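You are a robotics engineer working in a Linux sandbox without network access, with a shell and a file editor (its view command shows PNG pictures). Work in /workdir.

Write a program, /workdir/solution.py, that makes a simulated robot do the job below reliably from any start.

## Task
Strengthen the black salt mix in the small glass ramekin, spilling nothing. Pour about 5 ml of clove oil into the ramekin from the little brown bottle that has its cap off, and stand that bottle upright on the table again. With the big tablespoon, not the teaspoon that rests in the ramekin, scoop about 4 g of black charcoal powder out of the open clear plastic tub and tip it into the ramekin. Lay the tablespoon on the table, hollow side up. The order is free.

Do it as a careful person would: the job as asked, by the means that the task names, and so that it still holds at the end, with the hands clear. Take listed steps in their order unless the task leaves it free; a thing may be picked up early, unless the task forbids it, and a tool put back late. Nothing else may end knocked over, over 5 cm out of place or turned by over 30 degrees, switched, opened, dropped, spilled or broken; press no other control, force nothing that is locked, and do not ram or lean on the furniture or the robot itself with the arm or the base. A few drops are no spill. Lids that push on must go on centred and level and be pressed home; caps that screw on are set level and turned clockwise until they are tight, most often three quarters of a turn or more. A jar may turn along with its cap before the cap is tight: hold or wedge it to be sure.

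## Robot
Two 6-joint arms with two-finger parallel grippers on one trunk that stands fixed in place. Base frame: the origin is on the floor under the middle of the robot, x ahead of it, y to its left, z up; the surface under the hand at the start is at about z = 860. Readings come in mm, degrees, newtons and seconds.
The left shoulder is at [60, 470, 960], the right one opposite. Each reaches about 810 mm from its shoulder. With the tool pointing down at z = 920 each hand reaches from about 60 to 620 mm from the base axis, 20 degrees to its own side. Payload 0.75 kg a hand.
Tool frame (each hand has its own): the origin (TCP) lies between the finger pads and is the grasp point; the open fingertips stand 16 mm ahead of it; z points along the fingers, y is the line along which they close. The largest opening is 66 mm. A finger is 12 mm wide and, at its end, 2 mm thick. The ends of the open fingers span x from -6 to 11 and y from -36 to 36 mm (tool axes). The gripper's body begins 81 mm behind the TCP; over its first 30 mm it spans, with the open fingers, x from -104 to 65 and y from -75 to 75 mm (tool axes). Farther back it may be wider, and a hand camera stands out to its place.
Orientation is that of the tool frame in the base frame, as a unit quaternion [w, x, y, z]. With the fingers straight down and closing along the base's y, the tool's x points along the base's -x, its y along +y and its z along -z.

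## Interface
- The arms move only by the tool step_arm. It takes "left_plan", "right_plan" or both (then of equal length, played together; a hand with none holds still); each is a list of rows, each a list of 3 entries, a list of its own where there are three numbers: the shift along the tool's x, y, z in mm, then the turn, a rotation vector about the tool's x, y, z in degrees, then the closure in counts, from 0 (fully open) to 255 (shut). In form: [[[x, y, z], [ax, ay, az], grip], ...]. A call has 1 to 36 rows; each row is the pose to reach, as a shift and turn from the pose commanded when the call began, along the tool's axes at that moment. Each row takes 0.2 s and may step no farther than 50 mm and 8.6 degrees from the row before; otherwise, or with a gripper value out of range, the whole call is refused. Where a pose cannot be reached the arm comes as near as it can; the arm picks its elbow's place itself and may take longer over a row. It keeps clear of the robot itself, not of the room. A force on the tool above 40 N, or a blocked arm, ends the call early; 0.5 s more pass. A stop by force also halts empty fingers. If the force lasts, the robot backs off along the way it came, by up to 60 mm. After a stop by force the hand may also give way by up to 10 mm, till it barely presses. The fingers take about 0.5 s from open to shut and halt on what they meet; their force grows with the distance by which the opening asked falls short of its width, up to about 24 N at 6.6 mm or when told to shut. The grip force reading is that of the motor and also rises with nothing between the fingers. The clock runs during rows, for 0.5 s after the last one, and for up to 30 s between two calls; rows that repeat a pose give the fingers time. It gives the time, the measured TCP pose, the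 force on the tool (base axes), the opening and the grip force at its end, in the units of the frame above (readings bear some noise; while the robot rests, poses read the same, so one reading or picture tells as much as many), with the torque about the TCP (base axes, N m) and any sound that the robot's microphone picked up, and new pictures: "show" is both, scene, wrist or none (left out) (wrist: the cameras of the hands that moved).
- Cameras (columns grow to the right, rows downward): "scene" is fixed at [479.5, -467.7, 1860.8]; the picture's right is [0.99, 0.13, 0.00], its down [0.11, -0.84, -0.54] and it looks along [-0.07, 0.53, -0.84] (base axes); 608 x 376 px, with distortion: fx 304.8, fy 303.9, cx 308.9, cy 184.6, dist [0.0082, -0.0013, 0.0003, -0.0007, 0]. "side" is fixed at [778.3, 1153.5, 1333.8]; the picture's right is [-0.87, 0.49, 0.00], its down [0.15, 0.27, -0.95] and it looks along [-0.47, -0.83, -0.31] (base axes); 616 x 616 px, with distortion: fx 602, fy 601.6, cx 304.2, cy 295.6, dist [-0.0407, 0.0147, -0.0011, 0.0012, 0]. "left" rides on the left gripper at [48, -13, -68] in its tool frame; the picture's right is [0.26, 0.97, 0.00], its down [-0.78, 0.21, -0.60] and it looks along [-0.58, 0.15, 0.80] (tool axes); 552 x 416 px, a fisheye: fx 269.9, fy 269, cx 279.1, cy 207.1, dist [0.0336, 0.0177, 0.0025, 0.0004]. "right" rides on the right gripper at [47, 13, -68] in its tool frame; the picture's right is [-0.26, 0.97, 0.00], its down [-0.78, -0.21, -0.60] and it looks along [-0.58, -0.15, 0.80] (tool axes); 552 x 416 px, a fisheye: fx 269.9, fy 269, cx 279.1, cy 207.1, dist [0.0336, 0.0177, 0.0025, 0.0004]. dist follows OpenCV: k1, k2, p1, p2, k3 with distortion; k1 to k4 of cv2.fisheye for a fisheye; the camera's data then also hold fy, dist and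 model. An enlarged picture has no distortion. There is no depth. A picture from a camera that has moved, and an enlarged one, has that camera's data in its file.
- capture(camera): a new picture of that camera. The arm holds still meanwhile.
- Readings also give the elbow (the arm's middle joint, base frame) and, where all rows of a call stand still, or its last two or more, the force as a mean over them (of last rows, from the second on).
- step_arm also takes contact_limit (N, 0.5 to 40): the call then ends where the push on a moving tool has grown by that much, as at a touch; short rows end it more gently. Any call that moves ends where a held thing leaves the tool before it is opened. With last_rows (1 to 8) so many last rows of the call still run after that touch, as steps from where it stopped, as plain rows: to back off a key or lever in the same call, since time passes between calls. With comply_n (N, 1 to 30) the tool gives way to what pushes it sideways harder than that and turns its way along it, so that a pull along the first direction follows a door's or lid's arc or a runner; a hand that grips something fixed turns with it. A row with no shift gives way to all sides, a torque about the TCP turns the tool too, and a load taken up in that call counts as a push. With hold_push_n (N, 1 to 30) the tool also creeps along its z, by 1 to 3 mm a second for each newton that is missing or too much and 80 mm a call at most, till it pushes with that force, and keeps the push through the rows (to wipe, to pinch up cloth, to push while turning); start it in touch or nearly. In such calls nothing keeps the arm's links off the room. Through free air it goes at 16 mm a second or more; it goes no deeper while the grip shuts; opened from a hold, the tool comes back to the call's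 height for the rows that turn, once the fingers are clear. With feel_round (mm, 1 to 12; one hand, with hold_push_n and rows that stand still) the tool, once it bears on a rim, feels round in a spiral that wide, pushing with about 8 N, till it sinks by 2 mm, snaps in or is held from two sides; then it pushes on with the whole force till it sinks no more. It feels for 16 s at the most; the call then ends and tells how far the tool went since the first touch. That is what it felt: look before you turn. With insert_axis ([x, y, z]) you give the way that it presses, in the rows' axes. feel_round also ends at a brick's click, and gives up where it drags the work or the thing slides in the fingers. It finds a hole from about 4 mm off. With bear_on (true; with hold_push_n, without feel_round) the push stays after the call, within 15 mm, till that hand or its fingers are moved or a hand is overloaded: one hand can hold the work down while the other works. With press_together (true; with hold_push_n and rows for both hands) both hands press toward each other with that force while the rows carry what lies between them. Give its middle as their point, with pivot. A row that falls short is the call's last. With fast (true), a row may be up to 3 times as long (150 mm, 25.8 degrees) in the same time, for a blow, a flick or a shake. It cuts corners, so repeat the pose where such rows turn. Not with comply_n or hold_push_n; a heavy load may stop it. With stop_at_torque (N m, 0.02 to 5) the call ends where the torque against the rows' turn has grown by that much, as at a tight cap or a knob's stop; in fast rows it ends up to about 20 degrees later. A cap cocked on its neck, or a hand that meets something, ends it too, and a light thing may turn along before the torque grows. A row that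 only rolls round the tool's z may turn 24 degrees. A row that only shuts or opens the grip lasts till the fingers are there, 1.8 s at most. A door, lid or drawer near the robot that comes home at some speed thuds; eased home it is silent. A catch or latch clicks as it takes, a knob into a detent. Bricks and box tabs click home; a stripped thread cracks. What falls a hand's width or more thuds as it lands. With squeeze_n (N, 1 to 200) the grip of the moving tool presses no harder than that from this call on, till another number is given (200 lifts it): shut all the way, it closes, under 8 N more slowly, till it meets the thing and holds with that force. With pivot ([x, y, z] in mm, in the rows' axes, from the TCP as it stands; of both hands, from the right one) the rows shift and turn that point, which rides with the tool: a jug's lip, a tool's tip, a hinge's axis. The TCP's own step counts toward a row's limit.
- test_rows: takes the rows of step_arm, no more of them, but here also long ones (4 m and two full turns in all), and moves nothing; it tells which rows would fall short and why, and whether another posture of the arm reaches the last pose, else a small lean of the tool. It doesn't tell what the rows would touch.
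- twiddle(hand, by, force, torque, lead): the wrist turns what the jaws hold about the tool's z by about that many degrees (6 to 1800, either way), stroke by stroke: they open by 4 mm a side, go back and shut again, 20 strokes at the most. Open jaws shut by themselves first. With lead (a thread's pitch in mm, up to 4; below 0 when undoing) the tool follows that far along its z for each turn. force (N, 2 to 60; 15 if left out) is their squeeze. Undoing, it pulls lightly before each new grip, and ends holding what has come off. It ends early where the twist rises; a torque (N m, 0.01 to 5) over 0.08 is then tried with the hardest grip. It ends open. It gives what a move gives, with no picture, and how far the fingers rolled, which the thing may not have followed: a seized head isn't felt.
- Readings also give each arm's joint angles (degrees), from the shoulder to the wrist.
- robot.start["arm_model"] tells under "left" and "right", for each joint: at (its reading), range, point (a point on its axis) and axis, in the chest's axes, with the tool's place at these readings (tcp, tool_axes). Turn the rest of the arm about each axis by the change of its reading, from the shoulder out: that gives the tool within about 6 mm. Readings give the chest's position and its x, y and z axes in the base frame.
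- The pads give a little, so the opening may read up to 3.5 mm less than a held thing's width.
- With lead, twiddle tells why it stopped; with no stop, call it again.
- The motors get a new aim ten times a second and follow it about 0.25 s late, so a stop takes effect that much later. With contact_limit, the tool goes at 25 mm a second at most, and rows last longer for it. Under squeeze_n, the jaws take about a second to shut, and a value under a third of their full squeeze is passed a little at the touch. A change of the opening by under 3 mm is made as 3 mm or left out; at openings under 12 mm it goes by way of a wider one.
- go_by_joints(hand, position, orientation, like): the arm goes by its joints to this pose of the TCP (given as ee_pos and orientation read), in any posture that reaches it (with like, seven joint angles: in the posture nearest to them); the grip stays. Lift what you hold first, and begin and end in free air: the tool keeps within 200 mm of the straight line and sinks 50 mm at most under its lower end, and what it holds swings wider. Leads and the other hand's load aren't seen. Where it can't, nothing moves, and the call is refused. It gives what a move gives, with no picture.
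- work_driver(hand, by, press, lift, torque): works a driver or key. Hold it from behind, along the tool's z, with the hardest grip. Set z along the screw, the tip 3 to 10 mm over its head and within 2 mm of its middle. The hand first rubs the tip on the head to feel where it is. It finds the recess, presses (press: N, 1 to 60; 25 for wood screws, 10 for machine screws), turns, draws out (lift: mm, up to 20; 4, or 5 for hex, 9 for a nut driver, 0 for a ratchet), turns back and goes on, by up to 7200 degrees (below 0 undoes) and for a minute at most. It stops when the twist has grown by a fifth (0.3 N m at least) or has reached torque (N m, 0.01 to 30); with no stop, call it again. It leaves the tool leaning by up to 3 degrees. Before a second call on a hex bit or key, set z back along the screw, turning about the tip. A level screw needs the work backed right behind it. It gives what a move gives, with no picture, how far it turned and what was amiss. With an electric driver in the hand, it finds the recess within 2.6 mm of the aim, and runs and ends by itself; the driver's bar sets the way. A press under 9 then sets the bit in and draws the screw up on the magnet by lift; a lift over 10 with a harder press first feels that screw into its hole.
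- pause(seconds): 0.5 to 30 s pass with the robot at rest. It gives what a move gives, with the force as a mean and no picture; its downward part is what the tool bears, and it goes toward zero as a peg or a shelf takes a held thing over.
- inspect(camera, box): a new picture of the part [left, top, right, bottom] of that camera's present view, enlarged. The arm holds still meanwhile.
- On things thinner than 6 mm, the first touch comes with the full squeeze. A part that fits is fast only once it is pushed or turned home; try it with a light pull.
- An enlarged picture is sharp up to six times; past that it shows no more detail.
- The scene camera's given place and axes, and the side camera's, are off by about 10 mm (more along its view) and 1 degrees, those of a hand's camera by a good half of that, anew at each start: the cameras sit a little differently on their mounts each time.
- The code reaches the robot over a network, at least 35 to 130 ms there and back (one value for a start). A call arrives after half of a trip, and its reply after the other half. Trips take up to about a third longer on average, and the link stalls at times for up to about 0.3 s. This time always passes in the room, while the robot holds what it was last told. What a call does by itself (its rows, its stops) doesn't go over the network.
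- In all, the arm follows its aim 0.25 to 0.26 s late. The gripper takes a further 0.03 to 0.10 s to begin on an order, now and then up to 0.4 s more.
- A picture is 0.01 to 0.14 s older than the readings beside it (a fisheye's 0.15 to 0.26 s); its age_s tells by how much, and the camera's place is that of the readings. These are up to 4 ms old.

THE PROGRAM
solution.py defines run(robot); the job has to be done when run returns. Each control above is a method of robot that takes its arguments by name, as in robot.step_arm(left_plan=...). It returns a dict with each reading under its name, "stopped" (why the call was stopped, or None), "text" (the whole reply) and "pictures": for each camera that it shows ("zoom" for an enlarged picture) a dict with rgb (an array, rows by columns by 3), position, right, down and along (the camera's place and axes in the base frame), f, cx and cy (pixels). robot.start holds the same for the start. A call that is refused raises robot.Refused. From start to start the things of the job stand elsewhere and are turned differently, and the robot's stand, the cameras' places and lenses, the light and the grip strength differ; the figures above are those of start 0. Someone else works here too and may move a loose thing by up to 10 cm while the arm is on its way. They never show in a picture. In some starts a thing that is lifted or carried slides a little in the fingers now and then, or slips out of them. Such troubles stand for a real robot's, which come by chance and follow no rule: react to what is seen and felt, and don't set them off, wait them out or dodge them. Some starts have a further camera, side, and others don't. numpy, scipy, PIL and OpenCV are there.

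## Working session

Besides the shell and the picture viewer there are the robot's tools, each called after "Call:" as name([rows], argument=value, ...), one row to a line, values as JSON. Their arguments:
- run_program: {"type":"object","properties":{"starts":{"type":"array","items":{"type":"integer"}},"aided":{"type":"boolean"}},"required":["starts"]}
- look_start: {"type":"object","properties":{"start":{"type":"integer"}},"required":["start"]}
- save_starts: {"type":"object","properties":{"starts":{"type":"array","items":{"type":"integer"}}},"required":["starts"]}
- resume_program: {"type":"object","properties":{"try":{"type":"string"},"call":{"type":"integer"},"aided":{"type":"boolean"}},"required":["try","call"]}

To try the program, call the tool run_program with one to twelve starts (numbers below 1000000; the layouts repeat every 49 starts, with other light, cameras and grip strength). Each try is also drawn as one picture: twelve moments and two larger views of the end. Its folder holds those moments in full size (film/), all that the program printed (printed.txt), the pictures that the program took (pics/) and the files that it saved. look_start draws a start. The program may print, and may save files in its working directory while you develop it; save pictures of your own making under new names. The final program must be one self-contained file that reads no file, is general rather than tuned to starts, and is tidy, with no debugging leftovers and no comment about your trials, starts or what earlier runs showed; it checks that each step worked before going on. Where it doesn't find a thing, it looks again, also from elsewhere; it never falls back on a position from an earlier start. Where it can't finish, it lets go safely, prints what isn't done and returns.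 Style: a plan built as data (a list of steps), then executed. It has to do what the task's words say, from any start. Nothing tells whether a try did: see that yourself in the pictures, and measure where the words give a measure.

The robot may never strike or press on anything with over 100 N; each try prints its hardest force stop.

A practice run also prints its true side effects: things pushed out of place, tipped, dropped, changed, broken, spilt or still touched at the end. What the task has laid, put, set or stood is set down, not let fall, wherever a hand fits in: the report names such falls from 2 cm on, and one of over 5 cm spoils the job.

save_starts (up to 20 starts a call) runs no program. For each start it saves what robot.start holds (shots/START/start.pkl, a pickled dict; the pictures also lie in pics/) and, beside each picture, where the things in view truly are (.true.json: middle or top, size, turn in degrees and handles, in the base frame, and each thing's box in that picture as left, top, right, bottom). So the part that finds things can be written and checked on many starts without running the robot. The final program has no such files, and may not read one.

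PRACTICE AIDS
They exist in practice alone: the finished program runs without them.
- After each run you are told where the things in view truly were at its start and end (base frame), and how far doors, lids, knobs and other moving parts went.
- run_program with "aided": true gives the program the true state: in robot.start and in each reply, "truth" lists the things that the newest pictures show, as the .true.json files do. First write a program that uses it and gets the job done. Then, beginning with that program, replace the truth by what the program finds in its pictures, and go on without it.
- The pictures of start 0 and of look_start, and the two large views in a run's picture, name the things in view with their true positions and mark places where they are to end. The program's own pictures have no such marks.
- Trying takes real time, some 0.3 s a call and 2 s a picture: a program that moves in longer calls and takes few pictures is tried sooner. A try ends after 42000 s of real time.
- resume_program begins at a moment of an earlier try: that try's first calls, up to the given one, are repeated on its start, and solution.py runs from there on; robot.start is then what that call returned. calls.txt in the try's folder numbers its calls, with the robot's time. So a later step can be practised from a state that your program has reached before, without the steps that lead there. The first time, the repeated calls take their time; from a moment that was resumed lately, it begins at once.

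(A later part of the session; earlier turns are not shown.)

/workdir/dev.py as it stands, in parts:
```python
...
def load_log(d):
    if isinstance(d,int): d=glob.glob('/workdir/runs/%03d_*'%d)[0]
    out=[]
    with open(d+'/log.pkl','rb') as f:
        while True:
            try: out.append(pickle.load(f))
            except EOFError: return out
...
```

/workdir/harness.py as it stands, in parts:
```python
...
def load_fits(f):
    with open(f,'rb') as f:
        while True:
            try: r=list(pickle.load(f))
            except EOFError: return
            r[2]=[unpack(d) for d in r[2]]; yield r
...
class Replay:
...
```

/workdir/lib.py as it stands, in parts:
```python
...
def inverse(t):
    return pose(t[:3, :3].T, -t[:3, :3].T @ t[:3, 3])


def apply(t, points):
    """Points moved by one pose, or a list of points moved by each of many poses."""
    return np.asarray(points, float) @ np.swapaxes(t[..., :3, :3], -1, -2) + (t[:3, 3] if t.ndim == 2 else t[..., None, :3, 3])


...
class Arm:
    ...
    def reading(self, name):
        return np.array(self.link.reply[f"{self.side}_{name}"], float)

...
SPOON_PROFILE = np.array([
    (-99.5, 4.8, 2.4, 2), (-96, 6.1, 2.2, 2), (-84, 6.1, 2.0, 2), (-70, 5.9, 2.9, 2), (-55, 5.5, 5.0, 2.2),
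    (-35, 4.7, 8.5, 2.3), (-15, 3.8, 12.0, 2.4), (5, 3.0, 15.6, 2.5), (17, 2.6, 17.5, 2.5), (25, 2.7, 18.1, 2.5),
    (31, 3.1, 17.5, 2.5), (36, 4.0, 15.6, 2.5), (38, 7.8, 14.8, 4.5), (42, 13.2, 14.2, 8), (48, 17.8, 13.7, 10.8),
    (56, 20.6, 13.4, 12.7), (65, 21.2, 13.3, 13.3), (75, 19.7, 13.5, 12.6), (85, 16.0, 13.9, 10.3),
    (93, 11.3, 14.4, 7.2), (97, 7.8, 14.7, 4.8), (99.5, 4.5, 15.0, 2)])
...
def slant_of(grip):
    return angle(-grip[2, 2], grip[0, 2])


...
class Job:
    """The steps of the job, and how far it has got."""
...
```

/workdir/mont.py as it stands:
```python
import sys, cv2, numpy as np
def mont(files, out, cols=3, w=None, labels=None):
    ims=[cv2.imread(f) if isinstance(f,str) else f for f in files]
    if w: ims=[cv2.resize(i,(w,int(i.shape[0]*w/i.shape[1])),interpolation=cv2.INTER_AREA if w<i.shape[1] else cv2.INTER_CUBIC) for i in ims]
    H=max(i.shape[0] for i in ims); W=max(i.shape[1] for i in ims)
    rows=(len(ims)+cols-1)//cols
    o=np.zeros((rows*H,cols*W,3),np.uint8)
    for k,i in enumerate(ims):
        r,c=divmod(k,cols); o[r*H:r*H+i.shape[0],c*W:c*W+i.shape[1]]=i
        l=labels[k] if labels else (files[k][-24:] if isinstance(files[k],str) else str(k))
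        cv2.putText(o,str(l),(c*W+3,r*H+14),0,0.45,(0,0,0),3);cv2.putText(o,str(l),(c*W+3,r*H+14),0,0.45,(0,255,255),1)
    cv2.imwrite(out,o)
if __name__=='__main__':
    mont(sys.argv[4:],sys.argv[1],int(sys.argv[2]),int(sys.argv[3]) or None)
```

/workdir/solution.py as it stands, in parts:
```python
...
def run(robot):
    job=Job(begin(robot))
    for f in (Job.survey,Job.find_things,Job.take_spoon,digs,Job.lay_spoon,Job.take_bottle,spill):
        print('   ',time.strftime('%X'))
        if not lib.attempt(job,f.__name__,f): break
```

```bash
cd /workdir; for s in 4 15 22 25; do echo == $s; tail -n 22 runs/021_start$s/out.txt | cut -c1-170; done
```

```text
== 4
   open right 0 {} 10.3 22.1 [ 412.9 -308.5  877.4]
   open right 0 {'squeeze_n': 1.5} 11.3 3.2 [ 412.9 -308.5  877.4]
   open right 0 {'squeeze_n': 200} 10.3 22.2 [ 408.7 -329.7  965.1]
   fit 19 call 123 spoon r 0.43 at [ 399.  -370.7 1011.9] d [ 8.4  0.2 -1.6] [ 0.6 -2.1 -0.2]
    12:43:00
STEP digs call 123 t 170.5
= manoeuvre (-30, 26) call 123
   fit 20 call 130 tub srl 0.59 at [ 354.3 -122.6  860. ] d [-0.6 -0.6  0. ] [0. 0. 0.]
   fit 21 call 131 ramekin s 0.66 at [499.4   1.3 860. ] d [0. 0. 0.] [0. 0. 0.]
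   fit 22 call 132 bottle s 0.75 at [459.6 288.  860. ] d [ 0. -0.  0.] [0. 0. 0.]
= missing [] call 132
   fit 23 call 135 spoon srl 0.47 at [ 286.1  -81.3 1003. ] d [-4.9 -0.4 -0.6] [-0.7 -0.4  0. ]
   fit 24 call 143 spoon srl 0.47 at [ 290.1  -84.7 1002.7] d [-0.2 -0.3 -0.2] [-0.1  0.1  0.1]
   dig 0 22 call 145 12:44:03
= manoeuvre (array([ 354.28, -122.58,  860.  ]), 84.0, -30, 25, -125, 8) call 145
   ease right [-0.2  0.1 -1.6] F [ 0.  -5.7 -3.7]
   fit 25 call 158 spoon srl 0.49 at [ 286.9  -78.2 1003.8] d [1.3 0.5 0.2] [ 0.9 -0.1  0.2]
   fit 26 call 163 tub srl 0.60 at [ 353.6 -121.1  860. ] d [-0.6  1.5  0. ] [0. 0. 0.]
   fit 27 call 164 ramekin s 0.66 at [499.4   1.3 860. ] d [0. 0. 0.] [0. 0. 0.]
   fit 28 call 165 bottle s 0.75 at [459.6 288.  860. ] d [ 0. -0.  0.] [0. 0. 0.]
= missing [] call 165
Could not digs: the right arm stopped: stopped in row 10 (right hand): the held thing left the tool; the commanded pose is now the measured one
== 15
= missing [] call 100
   ease right [ 0.5  0.1 -0.5] F [-4.1 -7.2 -5.2]
   open right 0 {'squeeze_n': 3.0} 10.9 3.6 [ 317.8 -105.7  877.2]
   open right 28 {'squeeze_n': 200} 28.2 0.0 [ 317.8 -104.4  878.5]
   fit 15 call 110 spoon sr 0.63 at [ 356.3 -118.8  860. ] d [-3.9 -0.1  0. ] [ 0.   0.  -0.6]
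> grasp_spoon [True] call 110
   open left 32 {} 32.0 0.0 [ 271.   470.4 1140.2]
= manoeuvre (54, 42) call 113
   fit 16 call 116 tub s 0.72 at [586.1  41.4 860. ] d [ 0. -0.  0.] [0. 0. 0.]
   fit 17 call 117 ramekin s 0.59 at [458.9 188.8 860. ] d [-0.  0.  0.] [0. 0. 0.]
   fit 18 call 118 bottle s 0.71 at [412.2 450.5 860. ] d [-0. -0.  0.] [0. 0. 0.]
   fit 19 call 121 spoon srl 0.60 at [ 357.7 -119.7  860. ] d [ 1.6 -0.4  0. ] [ 0.   0.  -0.2]
= missing [] call 121
   ease left [-1.5 -1.6 -2.6] F [-1.2  4.5 -3.9]
   fit 20 call 126 spoon srl 0.66 at [ 355.5 -118.7  860. ] d [-2.4  0.2  0. ] [0.  0.  0.5]
   ease left [ 0.9 -0.6  3.8] F [ 1.  -1.7 -1.3]
   open left 0 {'squeeze_n': 200} 10.2 21.8 [ 309.6 -102.   878.9]
   open left 0 {} 10.2 21.8 [ 309.4 -101.9  878.8]
   open left 0 {'squeeze_n': 1.5} 11.2 2.7 [ 309.2 -101.9  878.8]
   open left 0 {'squeeze_n': 200} 10.2 22.0 [ 332.5 -108.   966.9]
! grasp_spoon the left arm stopped: stopped in row 6 (left hand): the held thing left the tool; the commanded pose is now the measured one
Could not take_spoon: the left arm stopped: stopped in row 6 (left hand): the held thing left the tool; the commanded pose is now the measured one
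== 22
   fit 23 call 165 ramekin s 0.71 at [446.9  99.5 860. ] d [0. 0. 0.] [0. 0. 0.]
   fit 24 call 166 bottle s 0.68 at [588.3 281.7 860. ] d [-0. -0.  0.] [0. 0. 0.]
= missing [] call 166
   fit 25 call 172 spoon srl 0.47 at [ 531.4  -47.3 1003.9] d [ 0.1 -0.3  0.2] [-0.2 -0.8 -0.2]
   dig 2 18 call 174 12:46:28
= manoeuvre (array([713.35, -66.17, 860.  ]), 20, 50, 25, 125, 8) call 174
   ease right [-0.5  1.4 -0. ] F [-7.5 -1.6 -2.6]
   fit 26 call 187 spoon srl 0.49 at [ 526.3  -51.1 1003.3] d [-0.7 -0.1  0.1] [-0.2  0.4  0.1]
   fit 27 call 192 tub srl 0.60 at [573.3  12.1 860. ] d [-1.2 -1.5  0. ] [0. 0. 0.]
   fit 28 call 193 ramekin s 0.71 at [446.9  99.5 860. ] d [0. 0. 0.] [0. 0. 0.]
   fit 29 call 194 bottle s 0.68 at [588.3 281.7 860. ] d [ 0. -0.  0.] [0. 0. 0.]
= missing [] call 194
   fit 30 call 200 spoon srl 0.49 at [ 530.7  -45.9 1003.8] d [ 0.6 -0.2  2. ] [-1.4 -1.4 -0. ]
   dig 3 18 call 202 12:47:57
= manoeuvre (array([713.35, -66.17, 860.  ]), 20, 50, 25, 125, 8) call 202
   ease right [ 1.6 -0.7  1.1] F [ 3.1  2.4 -1.9]
   fit 31 call 215 spoon srl 0.46 at [ 522.6  -56.6 1005.2] d [-8.4 -0.8 -5.7] [-2.2  3.8 -0.9]
   fit 32 call 220 tub srl 0.61 at [573.2  11.9 860. ] d [-0.2 -0.1  0. ] [0. 0. 0.]
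   fit 33 call 221 ramekin s 0.71 at [446.9  99.5 860. ] d [-0.  0.  0.] [0. 0. 0.]
   fit 34 call 222 bottle s 0.68 at [588.2 281.7 860. ] d [-0. -0.  0.] [0. 0. 0.]
= missing [] call 222
Could not digs: the right arm stopped: stopped in row 11 (right hand): the held thing left the tool; the commanded pose is now the measured one
== 25
   dig 0 18 call 155 12:44:50
= manoeuvre (array([634.03, 153.39, 860.  ]), 84.0, -50, 25, -125, 8) call 155
   ease left [-0.6  0.6 -1.2] F [-4.9  0.5 -4.6]
   fit 26 call 168 spoon srl 0.53 at [ 576.4  202.9 1003. ] d [ 0.   0.1 -0.5] [ 0.3  0.5 -0. ]
   fit 27 call 173 tub srl 0.61 at [633.7 154.7 860. ] d [-0.4  1.3  0. ] [0. 0. 0.]
   fit 28 call 174 ramekin s 0.56 at [497.9 247.4 860. ] d [-0. -0.  0.] [0. 0. 0.]
   fit 29 call 175 bottle s 0.70 at [591.6 325.7 860. ] d [-0.  0.  0.] [0. 0. 0.]
= missing [] call 175
   fit 30 call 181 spoon srl 0.52 at [ 578.9  205.4 1002.7] d [-0.  -0.1  0.2] [-0.4 -0.3 -0.1]
   dig 1 18 call 183 12:46:02
= manoeuvre (array([634.03, 153.39, 860.  ]), 84.0, -50, 25, -125, 8) call 183
   ease left [-1.4  1.3 -2.7] F [-2.9 -0.7 -5.1]
   fit 31 call 196 spoon srl 0.54 at [ 573.4  208.1 1000.8] d [-4.9  1.3 -2.1] [1.2 1.  1.1]
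   fit 32 call 201 tub srl 0.61 at [633.  155.4 860. ] d [-0.6  0.8  0. ] [0. 0. 0.]
   fit 33 call 202 ramekin s 0.55 at [497.9 247.4 860. ] d [-0.  0.  0.] [0. 0. 0.]
   fit 34 call 203 bottle s 0.70 at [591.6 325.7 860. ] d [-0.  0.  0.] [0. 0. 0.]
= missing [] call 203
   fit 35 call 209 spoon srl 0.52 at [ 578.1  204.7 1004.9] d [-0.1 -0.2  0.5] [0.5 0.3 0.6]
   dig 2 18 call 211 12:47:15
= manoeuvre (array([714.03, 291.96, 860.  ]), 20, -40, 25, -125, 8) call 211
   ease left [-0.1  2.2 -0.5] F [ 6.2 -0.1 -1.6]
Could not digs: the left arm stopped: stopped in row 36 (left hand): the held thing left the tool; the commanded pose is now the measured one
```

```bash
cd /workdir && cat > t.py <<'E'
from harness import *
for s in (4,15,22,25):
    L=load_log(f'runs/021_start{s}'); print('==',s)
    for i,(n,k,r) in list(enumerate(L))[-(40 if s!=15 else 10):]:
        if n=='step_arm':
            side='left' if 'left_plan' in k else 'right'; P=k[side+'_plan']
            print(i,side[0],len(P),np.round(P[-1][0],0),np.round(P[-1][1],0),'t',r['time'],'w',r[side+'_width'],r[side+'_gripper_force'],'F',r[side+'_wrist_force'],r[side+'_ee_pos'],r['stopped'] and 'STOP',r.get('sound',''))
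    print(L[-1][2]['text'][-500:])
E
python t.py; ls runs/021_start15/film
```

```text
== 4
127 l 1 [ 5.  1. -7.] [ 1. -0.  1.] t 180.8 w 66.0 0.1 F [17.3, -13.7, 3.6] [402.9, -19.1, 1043.1] None 
138 r 36 [38.  1. 46.] [0. 7. 2.] t 190.6 w 10.3 21.6 F [-2.6, -20.5, -3.1] [262.5, -74.5, 986.4] None 
139 r 14 [-44.  -2. -54.] [-1. -6.  1.] t 194.1 w 10.6 22.4 F [0.9, -2.3, -9.6] [247.4, -64.7, 1036.9] None 
140 r 1 [10.  1.  7.] [ 1. -0. -1.] t 194.9 w 10.6 21.8 F [0.4, 2.1, -2.1] [247.7, -64.8, 1037.2] None 
146 r 4 [ 22. -13.   1.] [ 1. -0. -1.] t 197.3 w 10.6 22.3 F [-0.3, 5.3, 4.2] [232.2, -70.7, 1025.8] None 
147 r 2 [-12.  -2.  -2.] [-1.  1.  2.] t 198.4 w 10.6 21.7 F [0.5, 23.2, 1.0] [233.5, -70.8, 1023.7] None 
148 r 1 [5. 2. 0.] [ 0. -0. -1.] t 199.2 w 10.6 21.8 F [0.0, -5.7, -3.7] [233.4, -70.8, 1023.5] None 
149 r 36 [ 1. 22.  6.] [   6.   -0. -125.] t 207.1 w 10.3 21.8 F [-3.0, -22.5, -4.4] [248.0, -56.3, 1026.5] None 
150 r 1 [ 6. -4. -3.] [-0. -0.  1.] t 207.9 w 10.3 22.0 F [0.7, 5.6, -0.3] [248.1, -56.0, 1026.7] None 
151 r 18 [17. 13. -4.] [ -6.  -0. 125.] t 212.1 w 10.3 21.9 F [1.7, 23.5, -0.4] [233.7, -70.3, 1024.3] None 
152 r 1 [-9.  1. -6.] [-0.  0.  0.] t 213.0 w 10.3 22.2 F [0.5, -2.7, -8.7] [233.3, -70.8, 1030.1] None 
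153 r 1 [8. 0. 5.] [ 1. -0. -1.] t 213.8 w 10.3 22.0 F [-0.6, -6.0, -3.6] [233.3, -70.7, 1030.7] None 
154 r 4 [-4. 18.  2.] [-0. -1. -2.] t 215.2 w 10.3 22.1 F [-1.6, -21.4, -4.4] [243.3, -58.6, 1038.8] None 
155 r 1 [-5. -2. -4.] [-0.  0.  1.] t 216.0 w 10.3 22.0 F [0.0, -9.0, -4.8] [243.3, -58.4, 1039.0] None 
166 r 36 [39. -2. 47.] [1. 6. 0.] t 220.9 w 0.0 12.4 F [0.1, 8.2, 3.9] [257.6, -70.8, 1037.6] STOP 
.898, -0.104]
right_wrist_force: [0.1, 8.2, 3.9]
right_wrist_torque: [-0.23, 0.04, -0.17]
right_width: 0.0
right_gripper_force: 12.4
right_joint angles: [80.2, 24.4, 0.0, 70.4, -40.4, 100.9, 107.8]
right_elbow: [90.0, -294.0, 1208.1]
right joints allow a turn about the tool's z of: [60.0, -280.0]
chest position: [0.1, 0.2, 959.9]
chest axes: [[1.0, 0.0, 0.0], [0.0, 1.0, 0.0], [0.0, 0.0, 1.0]]
stopped in row 10 (right hand): the held thing left the tool; the commanded pose is now the measured one
== 15
127 l 8 [35.  2. 50.] [-2.  0.  0.] t 157.8 w 33.0 2.1 F [0.0, -10.6, 13.0] [319.4, -84.1, 872.7] None 
128 l 1 [-12.  -2. -15.] [ 1. -1. -0.] t 158.5 w 32.3 0.5 F [1.0, -1.7, -1.3] [319.0, -84.3, 872.7] None 
129 l 3 [0. 0. 0.] [0. 0. 0.] t 159.9 w 10.2 21.8 F [1.4, -7.4, 0.1] [318.9, -84.2, 872.7] None 
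130 l 3 [0. 0. 0.] [0. 0. 0.] t 161.1 w 10.2 21.8 F [1.8, -6.9, 0.4] [318.7, -84.1, 872.6] None 
131 l 3 [0. 0. 0.] [0. 0. 0.] t 162.3 w 11.2 2.7 F [-2.9, 8.3, 0.0] [318.4, -84.2, 872.6] None 
132 l 24 [-78.  11. -70.] [ -0. -13.  -2.] t 167.7 w 11.2 3.1 F [0.4, 2.1, -7.8] [342.8, -90.7, 959.2] None 
133 l 1 [13. -2. 10.] [-0.  1.  1.] t 168.5 w 11.2 2.6 F [-0.9, 5.6, -2.6] [342.6, -90.6, 959.4] None 
134 l 3 [0. 0. 0.] [0. 0. 0.] t 169.7 w 10.2 22.0 F [2.2, -11.8, 2.9] [342.6, -90.9, 959.4] None 
135 l 8 [-59.  -0. -60.] [1. 2. 1.] t 171.5 w 0.0 12.2 F [3.5, -13.6, 5.7] [340.8, -92.4, 1012.6] STOP 
01, 1.0, -0.024]
right_wrist_force: [0.3, 0.2, 0.8]
right_wrist_torque: [-0.05, -0.06, -0.01]
right_width: 28.2
right_gripper_force: 0.1
right_joint angles: [1.9, -26.2, 0.0, 98.9, -2.9, 107.5, 1.1]
right_elbow: [-19.1, -473.0, 1255.0]
left joints allow a turn about the tool's z of: [230.0, -110.0]
chest position: [0.1, 0.1, 959.9]
chest axes: [[1.0, 0.0, 0.0], [0.0, 1.0, 0.0], [0.0, 0.0, 1.0]]
stopped in row 6 (left hand): the held thing left the tool; the commanded pose is now the measured one
== 22
184 r 1 [-12.   1.  -8.] [ 0. -1. -1.] t 256.9 w 9.8 29.7 F [-0.2, -0.6, -3.0] [505.6, -86.2, 1042.6] None 
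195 r 36 [28. -1. 30.] [ 0.  2. -5.] t 266.3 w 9.8 30.0 F [15.6, 11.5, -3.1] [514.8, -73.8, 994.0] None 
196 r 11 [-41.  -3. -35.] [ 0. -2. -0.] t 269.1 w 9.8 30.1 F [0.5, 1.8, -8.7] [508.7, -80.9, 1041.5] None 
197 r 1 [13.  2. 10.] [-0.  1.  0.] t 269.9 w 9.8 29.8 F [-3.5, -3.5, -3.3] [508.6, -81.0, 1042.0] None 
203 r 12 [  24. -140.   17.] [3. 3. 3.] t 273.8 w 9.8 29.9 F [-2.3, -1.2, 3.9] [626.0, -156.5, 1032.3] None 
204 r 10 [55.  1. 36.] [ 0. -1.  0.] t 276.5 w 9.8 30.0 F [1.6, 0.4, 5.0] [629.0, -156.5, 968.5] None 
205 r 1 [-16.  -0.  -9.] [ 0. -1. -1.] t 277.3 w 9.8 30.1 F [3.1, 2.4, -1.9] [629.0, -156.2, 968.6] None 
206 r 36 [ 17. -21.  10.] [-17.  -0. 125.] t 285.1 w 9.0 29.9 F [3.7, 0.7, 3.7] [646.0, -168.5, 965.6] None 
207 r 1 [11. 13. -4.] [-1.  1. -2.] t 285.9 w 9.0 30.4 F [2.3, 1.0, -2.8] [645.8, -168.8, 964.6] None 
208 r 18 [25. -4. -4.] [  17.    1. -125.] t 290.1 w 8.6 29.8 F [22.7, 7.8, -4.6] [628.4, -156.9, 967.4] None 
209 r 6 [-61.  -6. -39.] [-0. -0.  0.] t 292.0 w 8.6 29.8 F [0.7, 1.4, -8.2] [627.6, -156.6, 1034.9] None 
210 r 1 [13.  1. 10.] [-0.  1.  1.] t 292.8 w 8.6 29.8 F [1.4, -0.3, -1.8] [627.3, -156.1, 1035.8] None 
211 r 12 [ -8. 138. -29.] [-3. -3.  4.] t 295.8 w 8.6 29.8 F [17.2, 10.2, -1.8] [507.2, -85.3, 1044.1] None 
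212 r 1 [ 5. -2.  7.] [-0.  1.  0.] t 296.6 w 8.6 30.0 F [-4.3, -2.2, -4.1] [506.7, -84.7, 1044.9] None 
223 r 36 [26. -2. 36.] [-1. -1. -3.] t 301.5 w 0.0 16.6 F [9.6, 7.5, 5.5] [520.2, -66.0, 1027.1] STOP 
, 0.831, 0.171]
right_wrist_force: [9.6, 7.5, 5.5]
right_wrist_torque: [-0.3, 0.3, 0.13]
right_width: 0.0
right_gripper_force: 16.6
right_joint angles: [37.1, 27.4, 0.0, 66.2, 17.3, 49.5, -25.4]
right_elbow: [212.0, -355.0, 1199.0]
right joints allow a turn about the tool's z of: [200.0, -150.0]
chest position: [-0.0, 0.0, 960.1]
chest axes: [[1.0, 0.0, 0.0], [0.0, 1.0, 0.0], [0.0, 0.0, 1.0]]
stopped in row 11 (right hand): the held thing left the tool; the commanded pose is now the measured one
== 25
176 l 36 [39.  4. 30.] [-1. -2. -0.] t 241.0 w 10.6 28.8 F [16.3, -7.4, -4.4] [553.8, 240.2, 991.3] None 
177 l 12 [-46.  -0. -36.] [ 0. -4.  0.] t 244.0 w 10.6 29.4 F [0.7, -1.5, -8.8] [544.0, 247.8, 1042.8] None 
178 l 1 [12. -0.  6.] [ 0.  1. -0.] t 244.8 w 10.6 29.2 F [2.0, -2.6, -1.3] [544.2, 248.2, 1043.2] None 
184 l 5 [20.  9.  1.] [7. 1. 3.] t 247.2 w 10.6 29.6 F [2.0, -2.1, 5.2] [544.3, 257.9, 1037.9] None 
185 l 3 [ 4. -2.  2.] [ 1.  0. -0.] t 248.5 w 10.6 29.0 F [-4.0, 0.0, 3.3] [542.2, 258.2, 1030.7] None 
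186 l 1 [-11.  -1.  -5.] [-0. -1.  1.] t 249.3 w 10.6 29.1 F [-2.9, -0.7, -5.1] [541.5, 258.6, 1029.4] None 
187 l 36 [ 6. 19.  8.] [   2.    1. -126.] t 257.1 w 9.9 28.5 F [3.5, -0.9, 5.8] [559.8, 266.5, 1034.2] None 
188 l 1 [ 8. -9. -5.] [1. 0. 1.] t 258.0 w 9.9 29.2 F [4.0, -1.5, -1.6] [559.8, 266.6, 1034.2] None 
189 l 18 [18. 11. -7.] [ -3.  -1. 125.] t 262.2 w 9.9 29.1 F [18.8, -2.4, -2.7] [543.5, 257.6, 1032.6] None 
190 l 1 [-11.   1.  -2.] [ 0. -1.  0.] t 263.0 w 9.9 29.2 F [0.0, -0.5, -8.8] [543.0, 257.2, 1036.2] None 
191 l 1 [12.  1.  5.] [ 0.  1. -1.] t 263.8 w 9.9 28.7 F [-0.6, 0.7, -3.1] [543.2, 257.3, 1036.8] None 
192 l 6 [-28.  -9.   0.] [-7.  3. -3.] t 265.6 w 9.9 29.0 F [0.6, 1.0, -8.6] [545.1, 243.1, 1046.3] None 
193 l 1 [14.  1.  7.] [ 0.  2. -1.] t 266.4 w 9.9 29.1 F [-7.3, 1.3, -4.9] [545.0, 243.0, 1046.2] None 
204 l 36 [37.  4. 32.] [ 0. -3. -1.] t 275.6 w 9.9 28.8 F [16.3, -7.0, -4.7] [556.0, 237.0, 990.4] None 
205 l 12 [-49.  -1. -36.] [ 0. -4.  1.] t 278.6 w 9.9 28.8 F [-0.3, -0.7, -9.4] [547.2, 245.0, 1043.4] None 
206 l 1 [12. -1.  6.] [ 0.  1. -1.] t 279.3 w 9.9 28.9 F [4.9, -0.6, 0.2] [547.5, 245.0, 1044.2] None 
212 l 13 [ 30. 144. -29.] [-2.  0. -2.] t 284.7 w 9.9 28.6 F [2.8, 0.6, 6.1] [610.6, 377.2, 1035.7] None 
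213 l 10 [64.  5. 27.] [-0.  0. -0.] t 287.3 w 9.9 29.0 F [-1.5, 0.2, 4.6] [610.6, 380.0, 966.0] None 
214 l 1 [-13.  -0.  -5.] [-0. -1.  1.] t 288.1 w 9.9 29.1 F [6.2, -0.1, -1.6] [610.6, 380.0, 965.9] None 
215 l 36 [ 3. 19.  9.] [   0.   -3. -126.] t 296.4 w 0.0 15.8 F [3.5, -0.1, 0.5] [625.8, 387.7, 968.8] STOP 
.603, 0.483]
right_wrist_force: [-3.4, -3.0, -2.6]
right_wrist_torque: [-0.03, 0.02, -0.02]
right_width: 28.1
right_gripper_force: 0.1
right_joint angles: [46.4, 40.0, 0.0, 40.5, 7.2, 41.5, 136.2]
right_elbow: [223.9, -297.2, 1151.9]
left joints allow a turn about the tool's z of: [180.0, -160.0]
chest position: [0.0, -0.2, 960.1]
chest axes: [[1.0, 0.0, 0.0], [0.0, 1.0, 0.0], [0.0, 0.0, 1.0]]
stopped in row 36 (left hand): the held thing left the tool; the commanded pose is now the measured one
00_0s.png
01_11s.png
02_29s.png
03_44s.png
04_55s.png
05_69s.png
06_94s.png
07_106s.png
08_119s.png
09_135s.png
10_154s.png
11_171s.png
```

```bash
cd /workdir && cat > t.py <<'E'
from harness import *
for d in sorted(glob.glob('runs/02[01]_*')):
    L=load_log(d); out=[]; last={}
    for i,(n,k,r) in enumerate(L):
        if n=='step_arm':
            for side in('left','right'):
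                w=r[side+'_width']
                if w<27 and abs(w-last.get(side,99))>0.05: out.append('%s%d:%.1f'%(side[0],r['time'],w))
                last[side]=w
    print(d[5:],' '.join(out))
E
python t.py; for s in 6 17 30 22 25; do echo == $s; grep -E "fit.*spoon (srl|r|l|sr|sl|rl) .* (9[0-9][0-9]|10[0-9][0-9])\.[0-9 ]*\] d" runs/021_start$s/out.txt | sed 's/ at .* d / d /'; done
```

```text
020_start0 l120:24.3 r244:10.5
020_start26 l119:23.5 l138:23.2 r231:10.3 r233:11.0 r239:11.3 r239:11.0 r241:10.3 r322:11.0
020_start5 l117:23.0 r231:10.2 r233:11.0 r239:11.2 r241:10.0 r314:10.2 r316:11.0
020_start8 l115:23.3 l136:23.1 l196:23.3 r231:10.3 r233:11.1 r240:10.3 r267:10.5 r278:10.3 r279:10.5 r295:10.3 r323:10.9
021_start0 r121:10.3 r136:11.1
021_start10 
021_start12 r118:10.4 r120:11.2 r128:10.4
021_start15 r115:10.2 r133:10.9 r135:11.2 l159:10.2 l162:11.2 l169:10.2 l171:0.0
021_start17 l119:10.5 l122:11.2 l129:10.5 l343:11.1 l367:24.0
021_start2 
021_start22 r120:10.1 r123:10.9 r128:11.3 r129:10.9 r130:10.1 r188:9.8 r285:9.0 r290:8.6 r301:0.0
021_start25 r118:10.6 r145:11.2 l172:10.6 l174:11.2 l181:10.6 l257:9.9 l296:0.0
021_start30 r117:10.6 r119:11.3 r126:10.6 r332:11.3 r337:11.0
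021_start34 
021_start4 r122:9.9 r137:10.6 r157:10.3 r159:11.3 r167:10.3 r194:10.6 r207:10.3 r220:0.0
021_start6 r119:9.9 r136:10.9 r156:10.2 r158:11.0 r163:11.2 r164:11.0 r165:10.2 r374:11.0 l405:23.7
== 6
   fit 10 call 89 spoon r 0.47 d [3.2 1.3 1.4] [-0.7  0.6 -1.1]
   fit 11 call 90 spoon r 0.46 d [ 0.5 -0.2  0.4] [-0.5  0.2 -0.1]
   fit 21 call 129 spoon sr 0.49 d [ 3.2  0.4 -3.4] [-0.5 -3.3 -0.2]
   fit 24 call 140 spoon srl 0.42 d [-0.5 -0.5  2.1] [-0.4  0.8  0. ]
   fit 25 call 148 spoon srl 0.44 d [ 1.3  0.1 -0.3] [0.1 0.5 0.3]
   fit 26 call 161 spoon srl 0.42 d [-0.6 -0.1 -0.4] [-0.7 -0.2 -0.1]
   fit 29 call 173 spoon srl 0.43 d [-0.7 -0.1 -0.1] [0.4 0.3 0.1]
   fit 30 call 188 spoon srl 0.43 d [ 0.1  0.1 -0.1] [ 0.2  0.  -0.2]
   fit 33 call 200 spoon srl 0.42 d [ 1.1  0.2 -0.4] [0.1 0.2 0.1]
   fit 34 call 215 spoon srl 0.43 d [-0.7 -0.2 -0. ] [ 0.1  0.1 -0.1]
   fit 37 call 227 spoon srl 0.43 d [-0.3 -0.  -0. ] [-0.2  0.2  0.1]
   fit 38 call 242 spoon srl 0.43 d [ 0.4  0.2 -0.5] [-0.3  0.2  0. ]
   fit 41 call 254 spoon srl 0.43 d [-0.5 -0.1  0.4] [ 0.3  0.2 -0. ]
   fit 42 call 269 spoon srl 0.43 d [ 0.3  0.1 -0.5] [-0.1  0.2  0. ]
   fit 45 call 278 spoon srl 0.43 d [ 0.  0. -0.] [-0. -0.  0.]
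== 17
   fit 10 call 98 spoon sl 0.47 d [ 3.  -0.5  2.3] [ 1.1 -7.4  0. ]
   fit 14 call 110 spoon srl 0.50 d [-0.1 -0.5 -2.1] [-0.4  0.7 -0.8]
   fit 15 call 118 spoon srl 0.52 d [ 0.1  0.3 -0.3] [-1.2  0.1  0.1]
   fit 16 call 133 spoon srl 0.50 d [ 0.2 -1.  -0.1] [-0.1  0.4  0.2]
   fit 20 call 146 spoon srl 0.52 d [-0.3  0.6 -0.3] [ 0.6  0.  -0.3]
   fit 21 call 161 spoon srl 0.51 d [ 0.2 -0.3 -0.3] [-0.   0.2 -0.1]
   fit 25 call 174 spoon srl 0.51 d [0.  0.2 0.5] [-0.2  0.5  0.5]
   fit 26 call 189 spoon srl 0.50 d [-0.1  0.1 -1. ] [ 0.3  0.1 -0.4]
   fit 30 call 202 spoon srl 0.52 d [-0.1  0.4  0.1] [0.4 0.1 0.1]
   fit 31 call 217 spoon srl 0.52 d [ 0.1 -0.6 -0.1] [-0.4  0.2 -0.3]
   fit 35 call 230 spoon srl 0.51 d [-0.4  0.6 -0.2] [0.4 0.4 0.3]
   fit 36 call 245 spoon srl 0.52 d [ 0.  -0.4 -0.2] [ 0.1  0.  -0.1]
   fit 40 call 255 spoon srl 0.51 d [-0.1  0.1  0.3] [0.1 0.  0.1]
== 30
   fit 14 call 104 spoon sr 0.45 d [ 6.2  0.8 -1.6] [ 1.5 -2.5  0.4]
   fit 18 call 116 spoon srl 0.57 d [-0.1  0.3 -0.4] [ 0.3 -1.1  0. ]
   fit 19 call 124 spoon srl 0.56 d [ 0.3 -0.5  0.4] [ 0.  -0.1 -0.1]
   fit 20 call 139 spoon srl 0.57 d [-0.1  0.2 -0.3] [0.2 0.3 0. ]
   fit 24 call 152 spoon srl 0.56 d [-0.2 -0.3 -0.1] [-0.3  0.3  0.2]
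   fit 25 call 167 spoon srl 0.57 d [ 0.1 -0.2 -0.1] [-0.2  0.3 -0.2]
   fit 29 call 180 spoon srl 0.57 d [ 0.1  0.1 -0.2] [-0.1  0.1  0. ]
   fit 30 call 195 spoon srl 0.56 d [-0.1 -0.2  0.2] [-0.   0.3 -0.1]
   fit 34 call 208 spoon srl 0.56 d [-0.   0.2 -0.5] [ 0.3  0.2 -0.1]
   fit 35 call 223 spoon srl 0.56 d [0.2 0.3 0. ] [ 0.2  0.2 -0.1]
   fit 39 call 236 spoon srl 0.56 d [-0.2 -0.4 -0.5] [-0.4  0.   0.2]
   fit 40 call 251 spoon srl 0.57 d [0.1 0.2 0.1] [ 0.1  0.7 -0.4]
   fit 44 call 261 spoon srl 0.58 d [ 0.3  0.2 -0.2] [-0.  -0.2  0.2]
== 22
   fit 10 call 96 spoon sr 0.47 d [ 3.5  0.1 -0.7] [-0.1 -5.1  0.4]
   fit 14 call 108 spoon srl 0.49 d [-0.1  0.2 -0.8] [1.2 0.7 0.1]
   fit 15 call 116 spoon srl 0.48 d [-0.4  0.7 -0.7] [1.1 0.7 0.2]
   fit 16 call 131 spoon srl 0.49 d [-0.6 -0.  -0.9] [ 1.4 -0.1 -0.7]
   fit 20 call 144 spoon srl 0.50 d [-3.8  1.   0.2] [ 1.3 -1.3  0.9]
   fit 21 call 159 spoon srl 0.48 d [-1.6  0.   0.2] [ 1.  -0.8 -0.4]
   fit 25 call 172 spoon srl 0.47 d [ 0.1 -0.3  0.2] [-0.2 -0.8 -0.2]
   fit 26 call 187 spoon srl 0.49 d [-0.7 -0.1  0.1] [-0.2  0.4  0.1]
   fit 30 call 200 spoon srl 0.49 d [ 0.6 -0.2  2. ] [-1.4 -1.4 -0. ]
   fit 31 call 215 spoon srl 0.46 d [-8.4 -0.8 -5.7] [-2.2  3.8 -0.9]
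== 25
   fit 19 call 133 spoon sl 0.38 d [5.1 0.2 6.2] [ 1.  -0.9 -0.3]
   fit 20 call 133 spoon sl 0.48 d [  3.3   0.1 -12. ] [0.9 5.7 0.2]
   fit 24 call 145 spoon srl 0.52 d [ 0.4  0.5 -0.4] [ 0.1  5.  -0.3]
   fit 25 call 153 spoon srl 0.52 d [ 0.1 -0.  -0.1] [-0.8 -0.4 -0. ]
   fit 26 call 168 spoon srl 0.53 d [ 0.   0.1 -0.5] [ 0.3  0.5 -0. ]
   fit 30 call 181 spoon srl 0.52 d [-0.  -0.1  0.2] [-0.4 -0.3 -0.1]
   fit 31 call 196 spoon srl 0.54 d [-4.9  1.3 -2.1] [1.2 1.  1.1]
   fit 35 call 209 spoon srl 0.52 d [-0.1 -0.2  0.5] [0.5 0.3 0.6]
```

```bash
cd /workdir && cat > t.py <<'E'
from harness import *
from mont import mont
ims=[];lab=[]
for s,ns in ((4,(25,)),(22,(14,30,31)),(25,(24,35)),(6,(24,)),(17,(14,)),(30,(18,))):
    side='left' if s in(25,17) else 'right'
    for f in load_fits(f'runs/021_start{s}/fits.pkl'):
        if f[0] in ns:
            v=[v for v in f[2] if v.side==side][0]; print(v.rgb.shape); ims.append(v.rgb[...,::-1].copy()); lab.append(f'{s} fit {f[0]}')
mont(ims,'v/a.jpg',3,500,lab)
E
python t.py
```

```text
(416, 552, 3)
(416, 552, 3)
(416, 552, 3)
(416, 552, 3)
(416, 552, 3)
(416, 552, 3)
(416, 552, 3)
(416, 552, 3)
(416, 552, 3)
```

View /workdir/v/a.jpg

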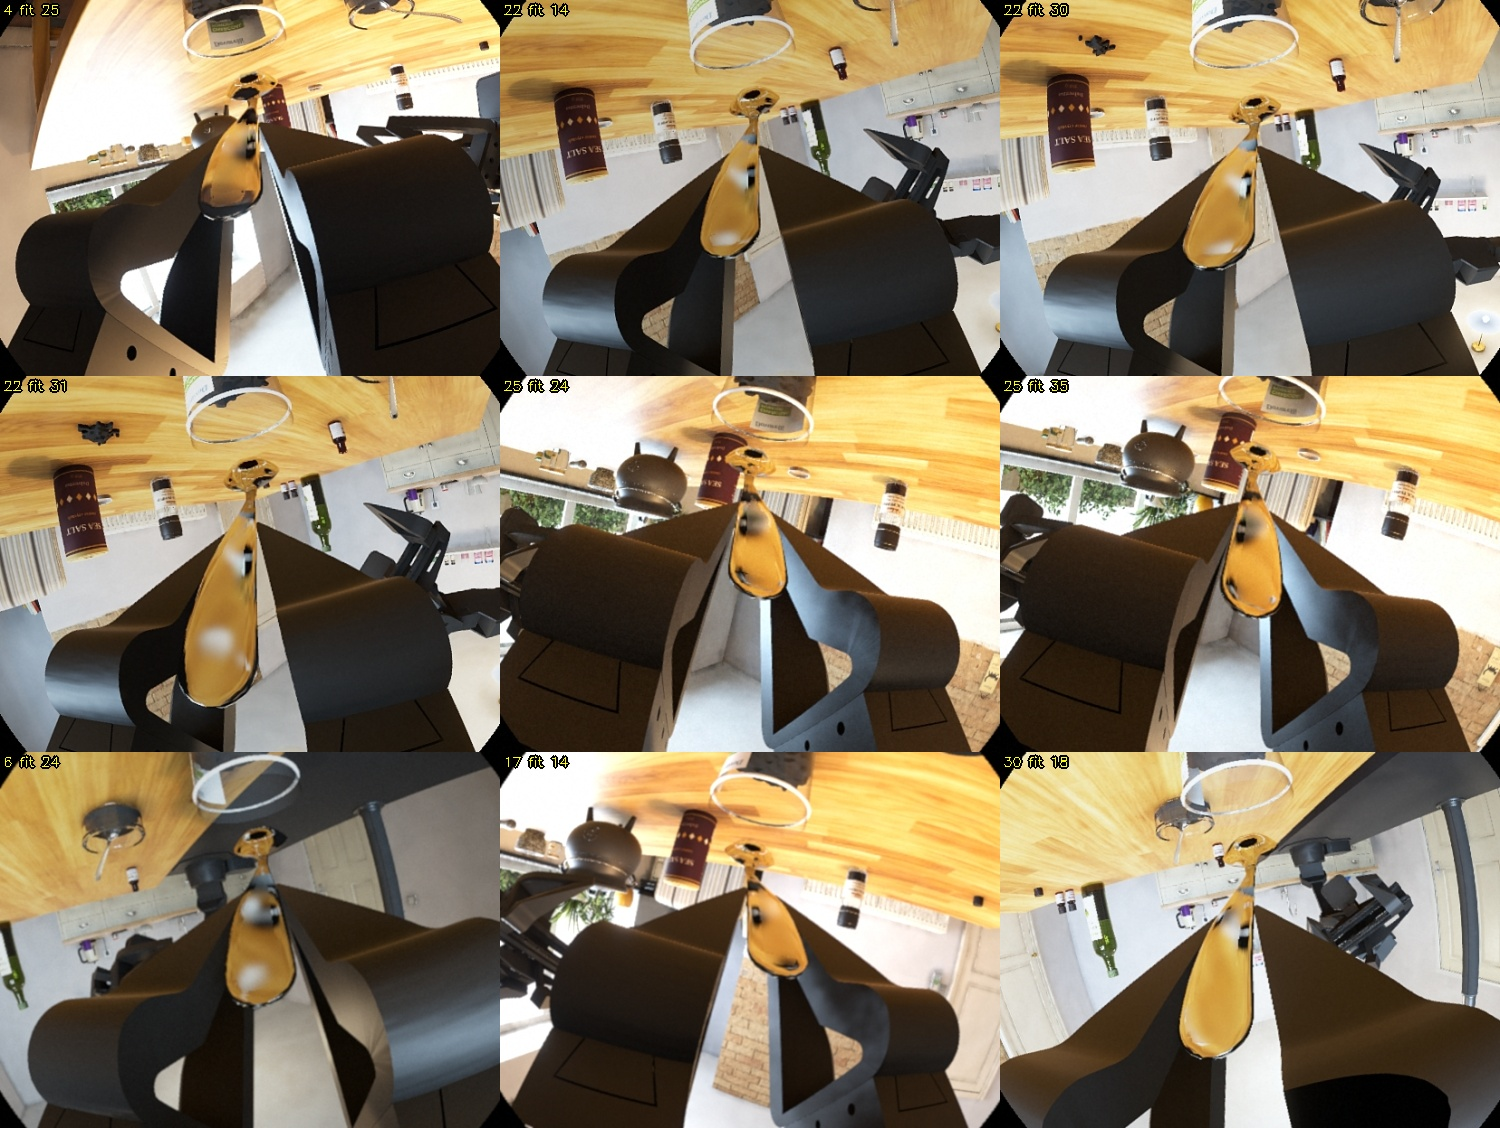

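```bash
cd /workdir && cat > t.py <<'E'
from harness import *
import solution, io, contextlib
SAVE[0]=False
solution.save=lambda *a:None; solution.begin=lambda r:r
_sg=Job.set_grip; O=sys.stdout
def sg(j,p):
    _sg(j,p)
    if j.held=='spoon':
        u=np.arange(-99,30.); mid=np.c_[u,0*u,np.interp(u,SPOON_PROFILE[:,0],SPOON_PROFILE[:,2]-SPOON_PROFILE[:,3]/2)]; t=apply(inverse(j.grip),mid)
        if slant_of(j.grip)<60: print('call',j.robot.n,'slant %.1f'%slant_of(j.grip),'x at z=16,10,0,-20:',np.interp([16,10,0,-20],t[:,2],t[:,0]).round(1),'y %.1f'%np.interp(12,t[:,2],t[:,1]),'u at 16: %.1f'%np.interp(16,t[:,2],u),'w',j.arm.reading('width'),file=O)
Job.set_grip=sg
for s in sys.argv[1:]:
    print('==',s)
    with contextlib.redirect_stdout(io.StringIO()):
        try: solution.run(Replay(f'/workdir/runs/021_start{s}'))
        except End: pass
E
export OMP_NUM_THREADS=1; python t.py 4 22 6 > /tmp/a.txt & python t.py 25 17 15 > /tmp/b.txt; wait; cat /tmp/a.txt /tmp/b.txt
```

```text
== 4
call 116 slant 53.8 x at z=16,10,0,-20: [-4.7  7.4 26.3 49.8] y -0.1 u at 16: -35.8 w 10.3
call 120 slant 0.0 x at z=16,10,0,-20: [3.4 4.5 6.1 8.3] y -0.0 u at 16: -41.3 w 10.3
call 123 slant 2.1 x at z=16,10,0,-20: [ 8.2  9.5 11.2 13.4] y 0.4 u at 16: -49.6 w 10.3
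call 135 slant 2.5 x at z=16,10,0,-20: [ 8.3  9.6 11.5 14.3] y -0.0 u at 16: -44.7 w 10.3
call 143 slant 2.4 x at z=16,10,0,-20: [ 8.4  9.7 11.6 14.4] y -0.4 u at 16: -44.4 w 10.6
call 158 slant 2.5 x at z=16,10,0,-20: [ 8.5  9.9 11.8 14.5] y -0.1 u at 16: -45.7 w 10.3
== 22
call 88 slant 54.2 x at z=16,10,0,-20: [-4.4  7.9 26.9 50.4] y 0.7 u at 16: -35.7 w 10.1
call 92 slant 0.0 x at z=16,10,0,-20: [3.4 4.5 6.1 8.3] y -0.0 u at 16: -41.3 w 10.1
call 96 slant 5.1 x at z=16,10,0,-20: [ 8.6 10.2 12.7 16.4] y -0.2 u at 16: -44.5 w 10.1
call 108 slant 4.4 x at z=16,10,0,-20: [ 8.9 10.4 12.7 16.2] y -0.1 u at 16: -44.5 w 10.1
call 116 slant 3.6 x at z=16,10,0,-20: [ 8.9 10.4 12.5 15.8] y 0.4 u at 16: -44.1 w 10.1
call 131 slant 3.7 x at z=16,10,0,-20: [ 9.8 11.2 13.4 16.7] y 0.9 u at 16: -43.6 w 10.1
call 144 slant 5.0 x at z=16,10,0,-20: [ 9.8 11.4 14.  18. ] y 1.1 u at 16: -39.7 w 9.8
call 159 slant 5.7 x at z=16,10,0,-20: [ 9.7 11.4 14.2 18.6] y 1.3 u at 16: -37.9 w 9.8
call 172 slant 6.6 x at z=16,10,0,-20: [10.1 11.8 14.8 19.5] y 1.2 u at 16: -37.9 w 9.8
call 187 slant 6.2 x at z=16,10,0,-20: [ 9.7 11.4 14.2 18.9] y 1.0 u at 16: -37.3 w 9.8
call 200 slant 7.6 x at z=16,10,0,-20: [ 8.6 10.5 13.6 18.8] y 0.8 u at 16: -37.6 w 9.8
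call 215 slant 3.8 x at z=16,10,0,-20: [11.1 12.5 14.9 19.3] y 1.0 u at 16: -30.2 w 8.6
== 6
call 121 slant 54.1 x at z=16,10,0,-20: [-4.7  7.5 26.4 49.6] y -0.7 u at 16: -36.1 w 10.2
call 125 slant 0.0 x at z=16,10,0,-20: [3.4 4.5 6.1 8.3] y 0.0 u at 16: -41.3 w 10.2
call 129 slant 3.3 x at z=16,10,0,-20: [ 9.9 11.3 13.4 16.5] y 0.7 u at 16: -44.3 w 10.2
call 140 slant 2.5 x at z=16,10,0,-20: [ 7.1  8.4 10.4 13.3] y 0.2 u at 16: -43.7 w 10.2
call 148 slant 2.0 x at z=16,10,0,-20: [ 7.2  8.4 10.3 12.9] y 0.1 u at 16: -45.0 w 10.2
call 161 slant 2.2 x at z=16,10,0,-20: [ 7.6  8.9 10.8 13.5] y 0.2 u at 16: -44.4 w 10.2
call 173 slant 1.9 x at z=16,10,0,-20: [ 7.4  8.6 10.5 13.2] y -0.0 u at 16: -43.8 w 10.2
call 188 slant 1.9 x at z=16,10,0,-20: [ 7.5  8.8 10.7 13.3] y 0.2 u at 16: -43.9 w 10.2
call 200 slant 1.8 x at z=16,10,0,-20: [ 8.   9.2 11.  13.6] y 0.3 u at 16: -45.0 w 10.2
call 215 slant 1.7 x at z=16,10,0,-20: [ 7.8  9.1 10.9 13.4] y 0.2 u at 16: -44.3 w 10.2
call 227 slant 1.5 x at z=16,10,0,-20: [ 7.7  8.9 10.7 13.2] y 0.1 u at 16: -44.0 w 10.2
call 242 slant 1.3 x at z=16,10,0,-20: [ 8.2  9.3 11.1 13.5] y 0.3 u at 16: -44.5 w 10.2
call 254 slant 1.1 x at z=16,10,0,-20: [ 7.5  8.7 10.4 12.8] y 0.2 u at 16: -44.0 w 10.2
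call 269 slant 0.9 x at z=16,10,0,-20: [ 8.   9.1 10.8 13.1] y 0.3 u at 16: -44.4 w 10.2
call 278 slant 0.9 x at z=16,10,0,-20: [ 8.   9.1 10.8 13.1] y 0.3 u at 16: -44.4 w 10.2
== 25
call 125 slant 53.4 x at z=16,10,0,-20: [-0.2 11.6 29.2 49.3] y -2.5 u at 16: -41.0 w 10.6
call 129 slant -0.0 x at z=16,10,0,-20: [3.4 4.5 6.1 8.3] y 0.0 u at 16: -41.3 w 10.6
call 133 slant 6.3 x at z=16,10,0,-20: [11.  12.7 15.3 19.3] y -0.1 u at 16: -47.0 w 10.6
call 145 slant 1.3 x at z=16,10,0,-20: [ 7.4  8.6 10.2 12.3] y 0.5 u at 16: -47.6 w 10.6
call 153 slant 1.7 x at z=16,10,0,-20: [ 7.9  9.1 10.8 13.1] y 0.6 u at 16: -47.7 w 10.6
call 168 slant 1.2 x at z=16,10,0,-20: [ 8.   9.1 10.7 12.9] y 0.7 u at 16: -47.8 w 10.6
call 181 slant 1.5 x at z=16,10,0,-20: [ 8.   9.2 10.9 13.1] y 0.6 u at 16: -47.7 w 10.6
call 196 slant 0.6 x at z=16,10,0,-20: [ 8.6  9.7 11.3 13.6] y 0.9 u at 16: -42.9 w 9.9
call 209 slant 0.2 x at z=16,10,0,-20: [ 7.8  8.9 10.5 12.6] y 0.1 u at 16: -42.9 w 9.9
== 17
call 90 slant 41.5 x at z=16,10,0,-20: [ 1.7  9.1 20.9 40.2] y -0.6 u at 16: -41.6 w 10.5
call 94 slant -0.0 x at z=16,10,0,-20: [3.6 4.6 6.2 8.3] y -0.0 u at 16: -42.5 w 10.5
call 98 slant 7.4 x at z=16,10,0,-20: [ 7.6  9.4 12.2 16.8] y -0.5 u at 16: -45.1 w 10.5
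call 110 slant 6.7 x at z=16,10,0,-20: [ 9.1 10.9 13.6 17.8] y -0.3 u at 16: -45.3 w 10.5
call 118 slant 6.6 x at z=16,10,0,-20: [ 9.3 11.1 13.8 18. ] y 0.0 u at 16: -45.4 w 10.5
call 133 slant 6.2 x at z=16,10,0,-20: [ 9.1 10.9 13.4 17.5] y -1.2 u at 16: -45.6 w 10.5
call 146 slant 6.2 x at z=16,10,0,-20: [ 9.4 11.1 13.7 17.8] y -0.4 u at 16: -45.3 w 10.5
call 161 slant 6.0 x at z=16,10,0,-20: [ 9.7 11.4 13.9 17.9] y -0.6 u at 16: -45.5 w 10.5
call 174 slant 5.5 x at z=16,10,0,-20: [ 8.8 10.4 12.9 16.7] y -0.8 u at 16: -45.5 w 10.5
call 189 slant 5.4 x at z=16,10,0,-20: [ 9.7 11.3 13.7 17.5] y -0.5 u at 16: -45.5 w 10.5
call 202 slant 5.3 x at z=16,10,0,-20: [ 9.5 11.1 13.5 17.3] y -0.2 u at 16: -45.4 w 10.5
call 217 slant 5.2 x at z=16,10,0,-20: [ 9.5 11.1 13.5 17.2] y -0.5 u at 16: -45.5 w 10.5
call 230 slant 4.8 x at z=16,10,0,-20: [ 9.4 10.9 13.3 16.9] y -0.2 u at 16: -45.2 w 10.5
call 245 slant 4.7 x at z=16,10,0,-20: [ 9.6 11.1 13.4 17. ] y -0.6 u at 16: -45.2 w 10.5
call 255 slant 4.7 x at z=16,10,0,-20: [ 9.2 10.8 13.1 16.7] y -0.6 u at 16: -45.1 w 10.5
== 15
call 130 slant 53.6 x at z=16,10,0,-20: [-1.5 10.5 28.6 50.5] y 0.1 u at 16: -38.3 w 10.2
call 134 slant 0.0 x at z=16,10,0,-20: [3.4 4.5 6.1 8.3] y 0.0 u at 16: -41.3 w 10.2
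```

```bash
cd /workdir
python mont.py v/a.jpg 2 760 $(for s in 4 22 25 15; do ls runs/021_start$s/film/* | tail -1; done)
```

```text
(no output)
```

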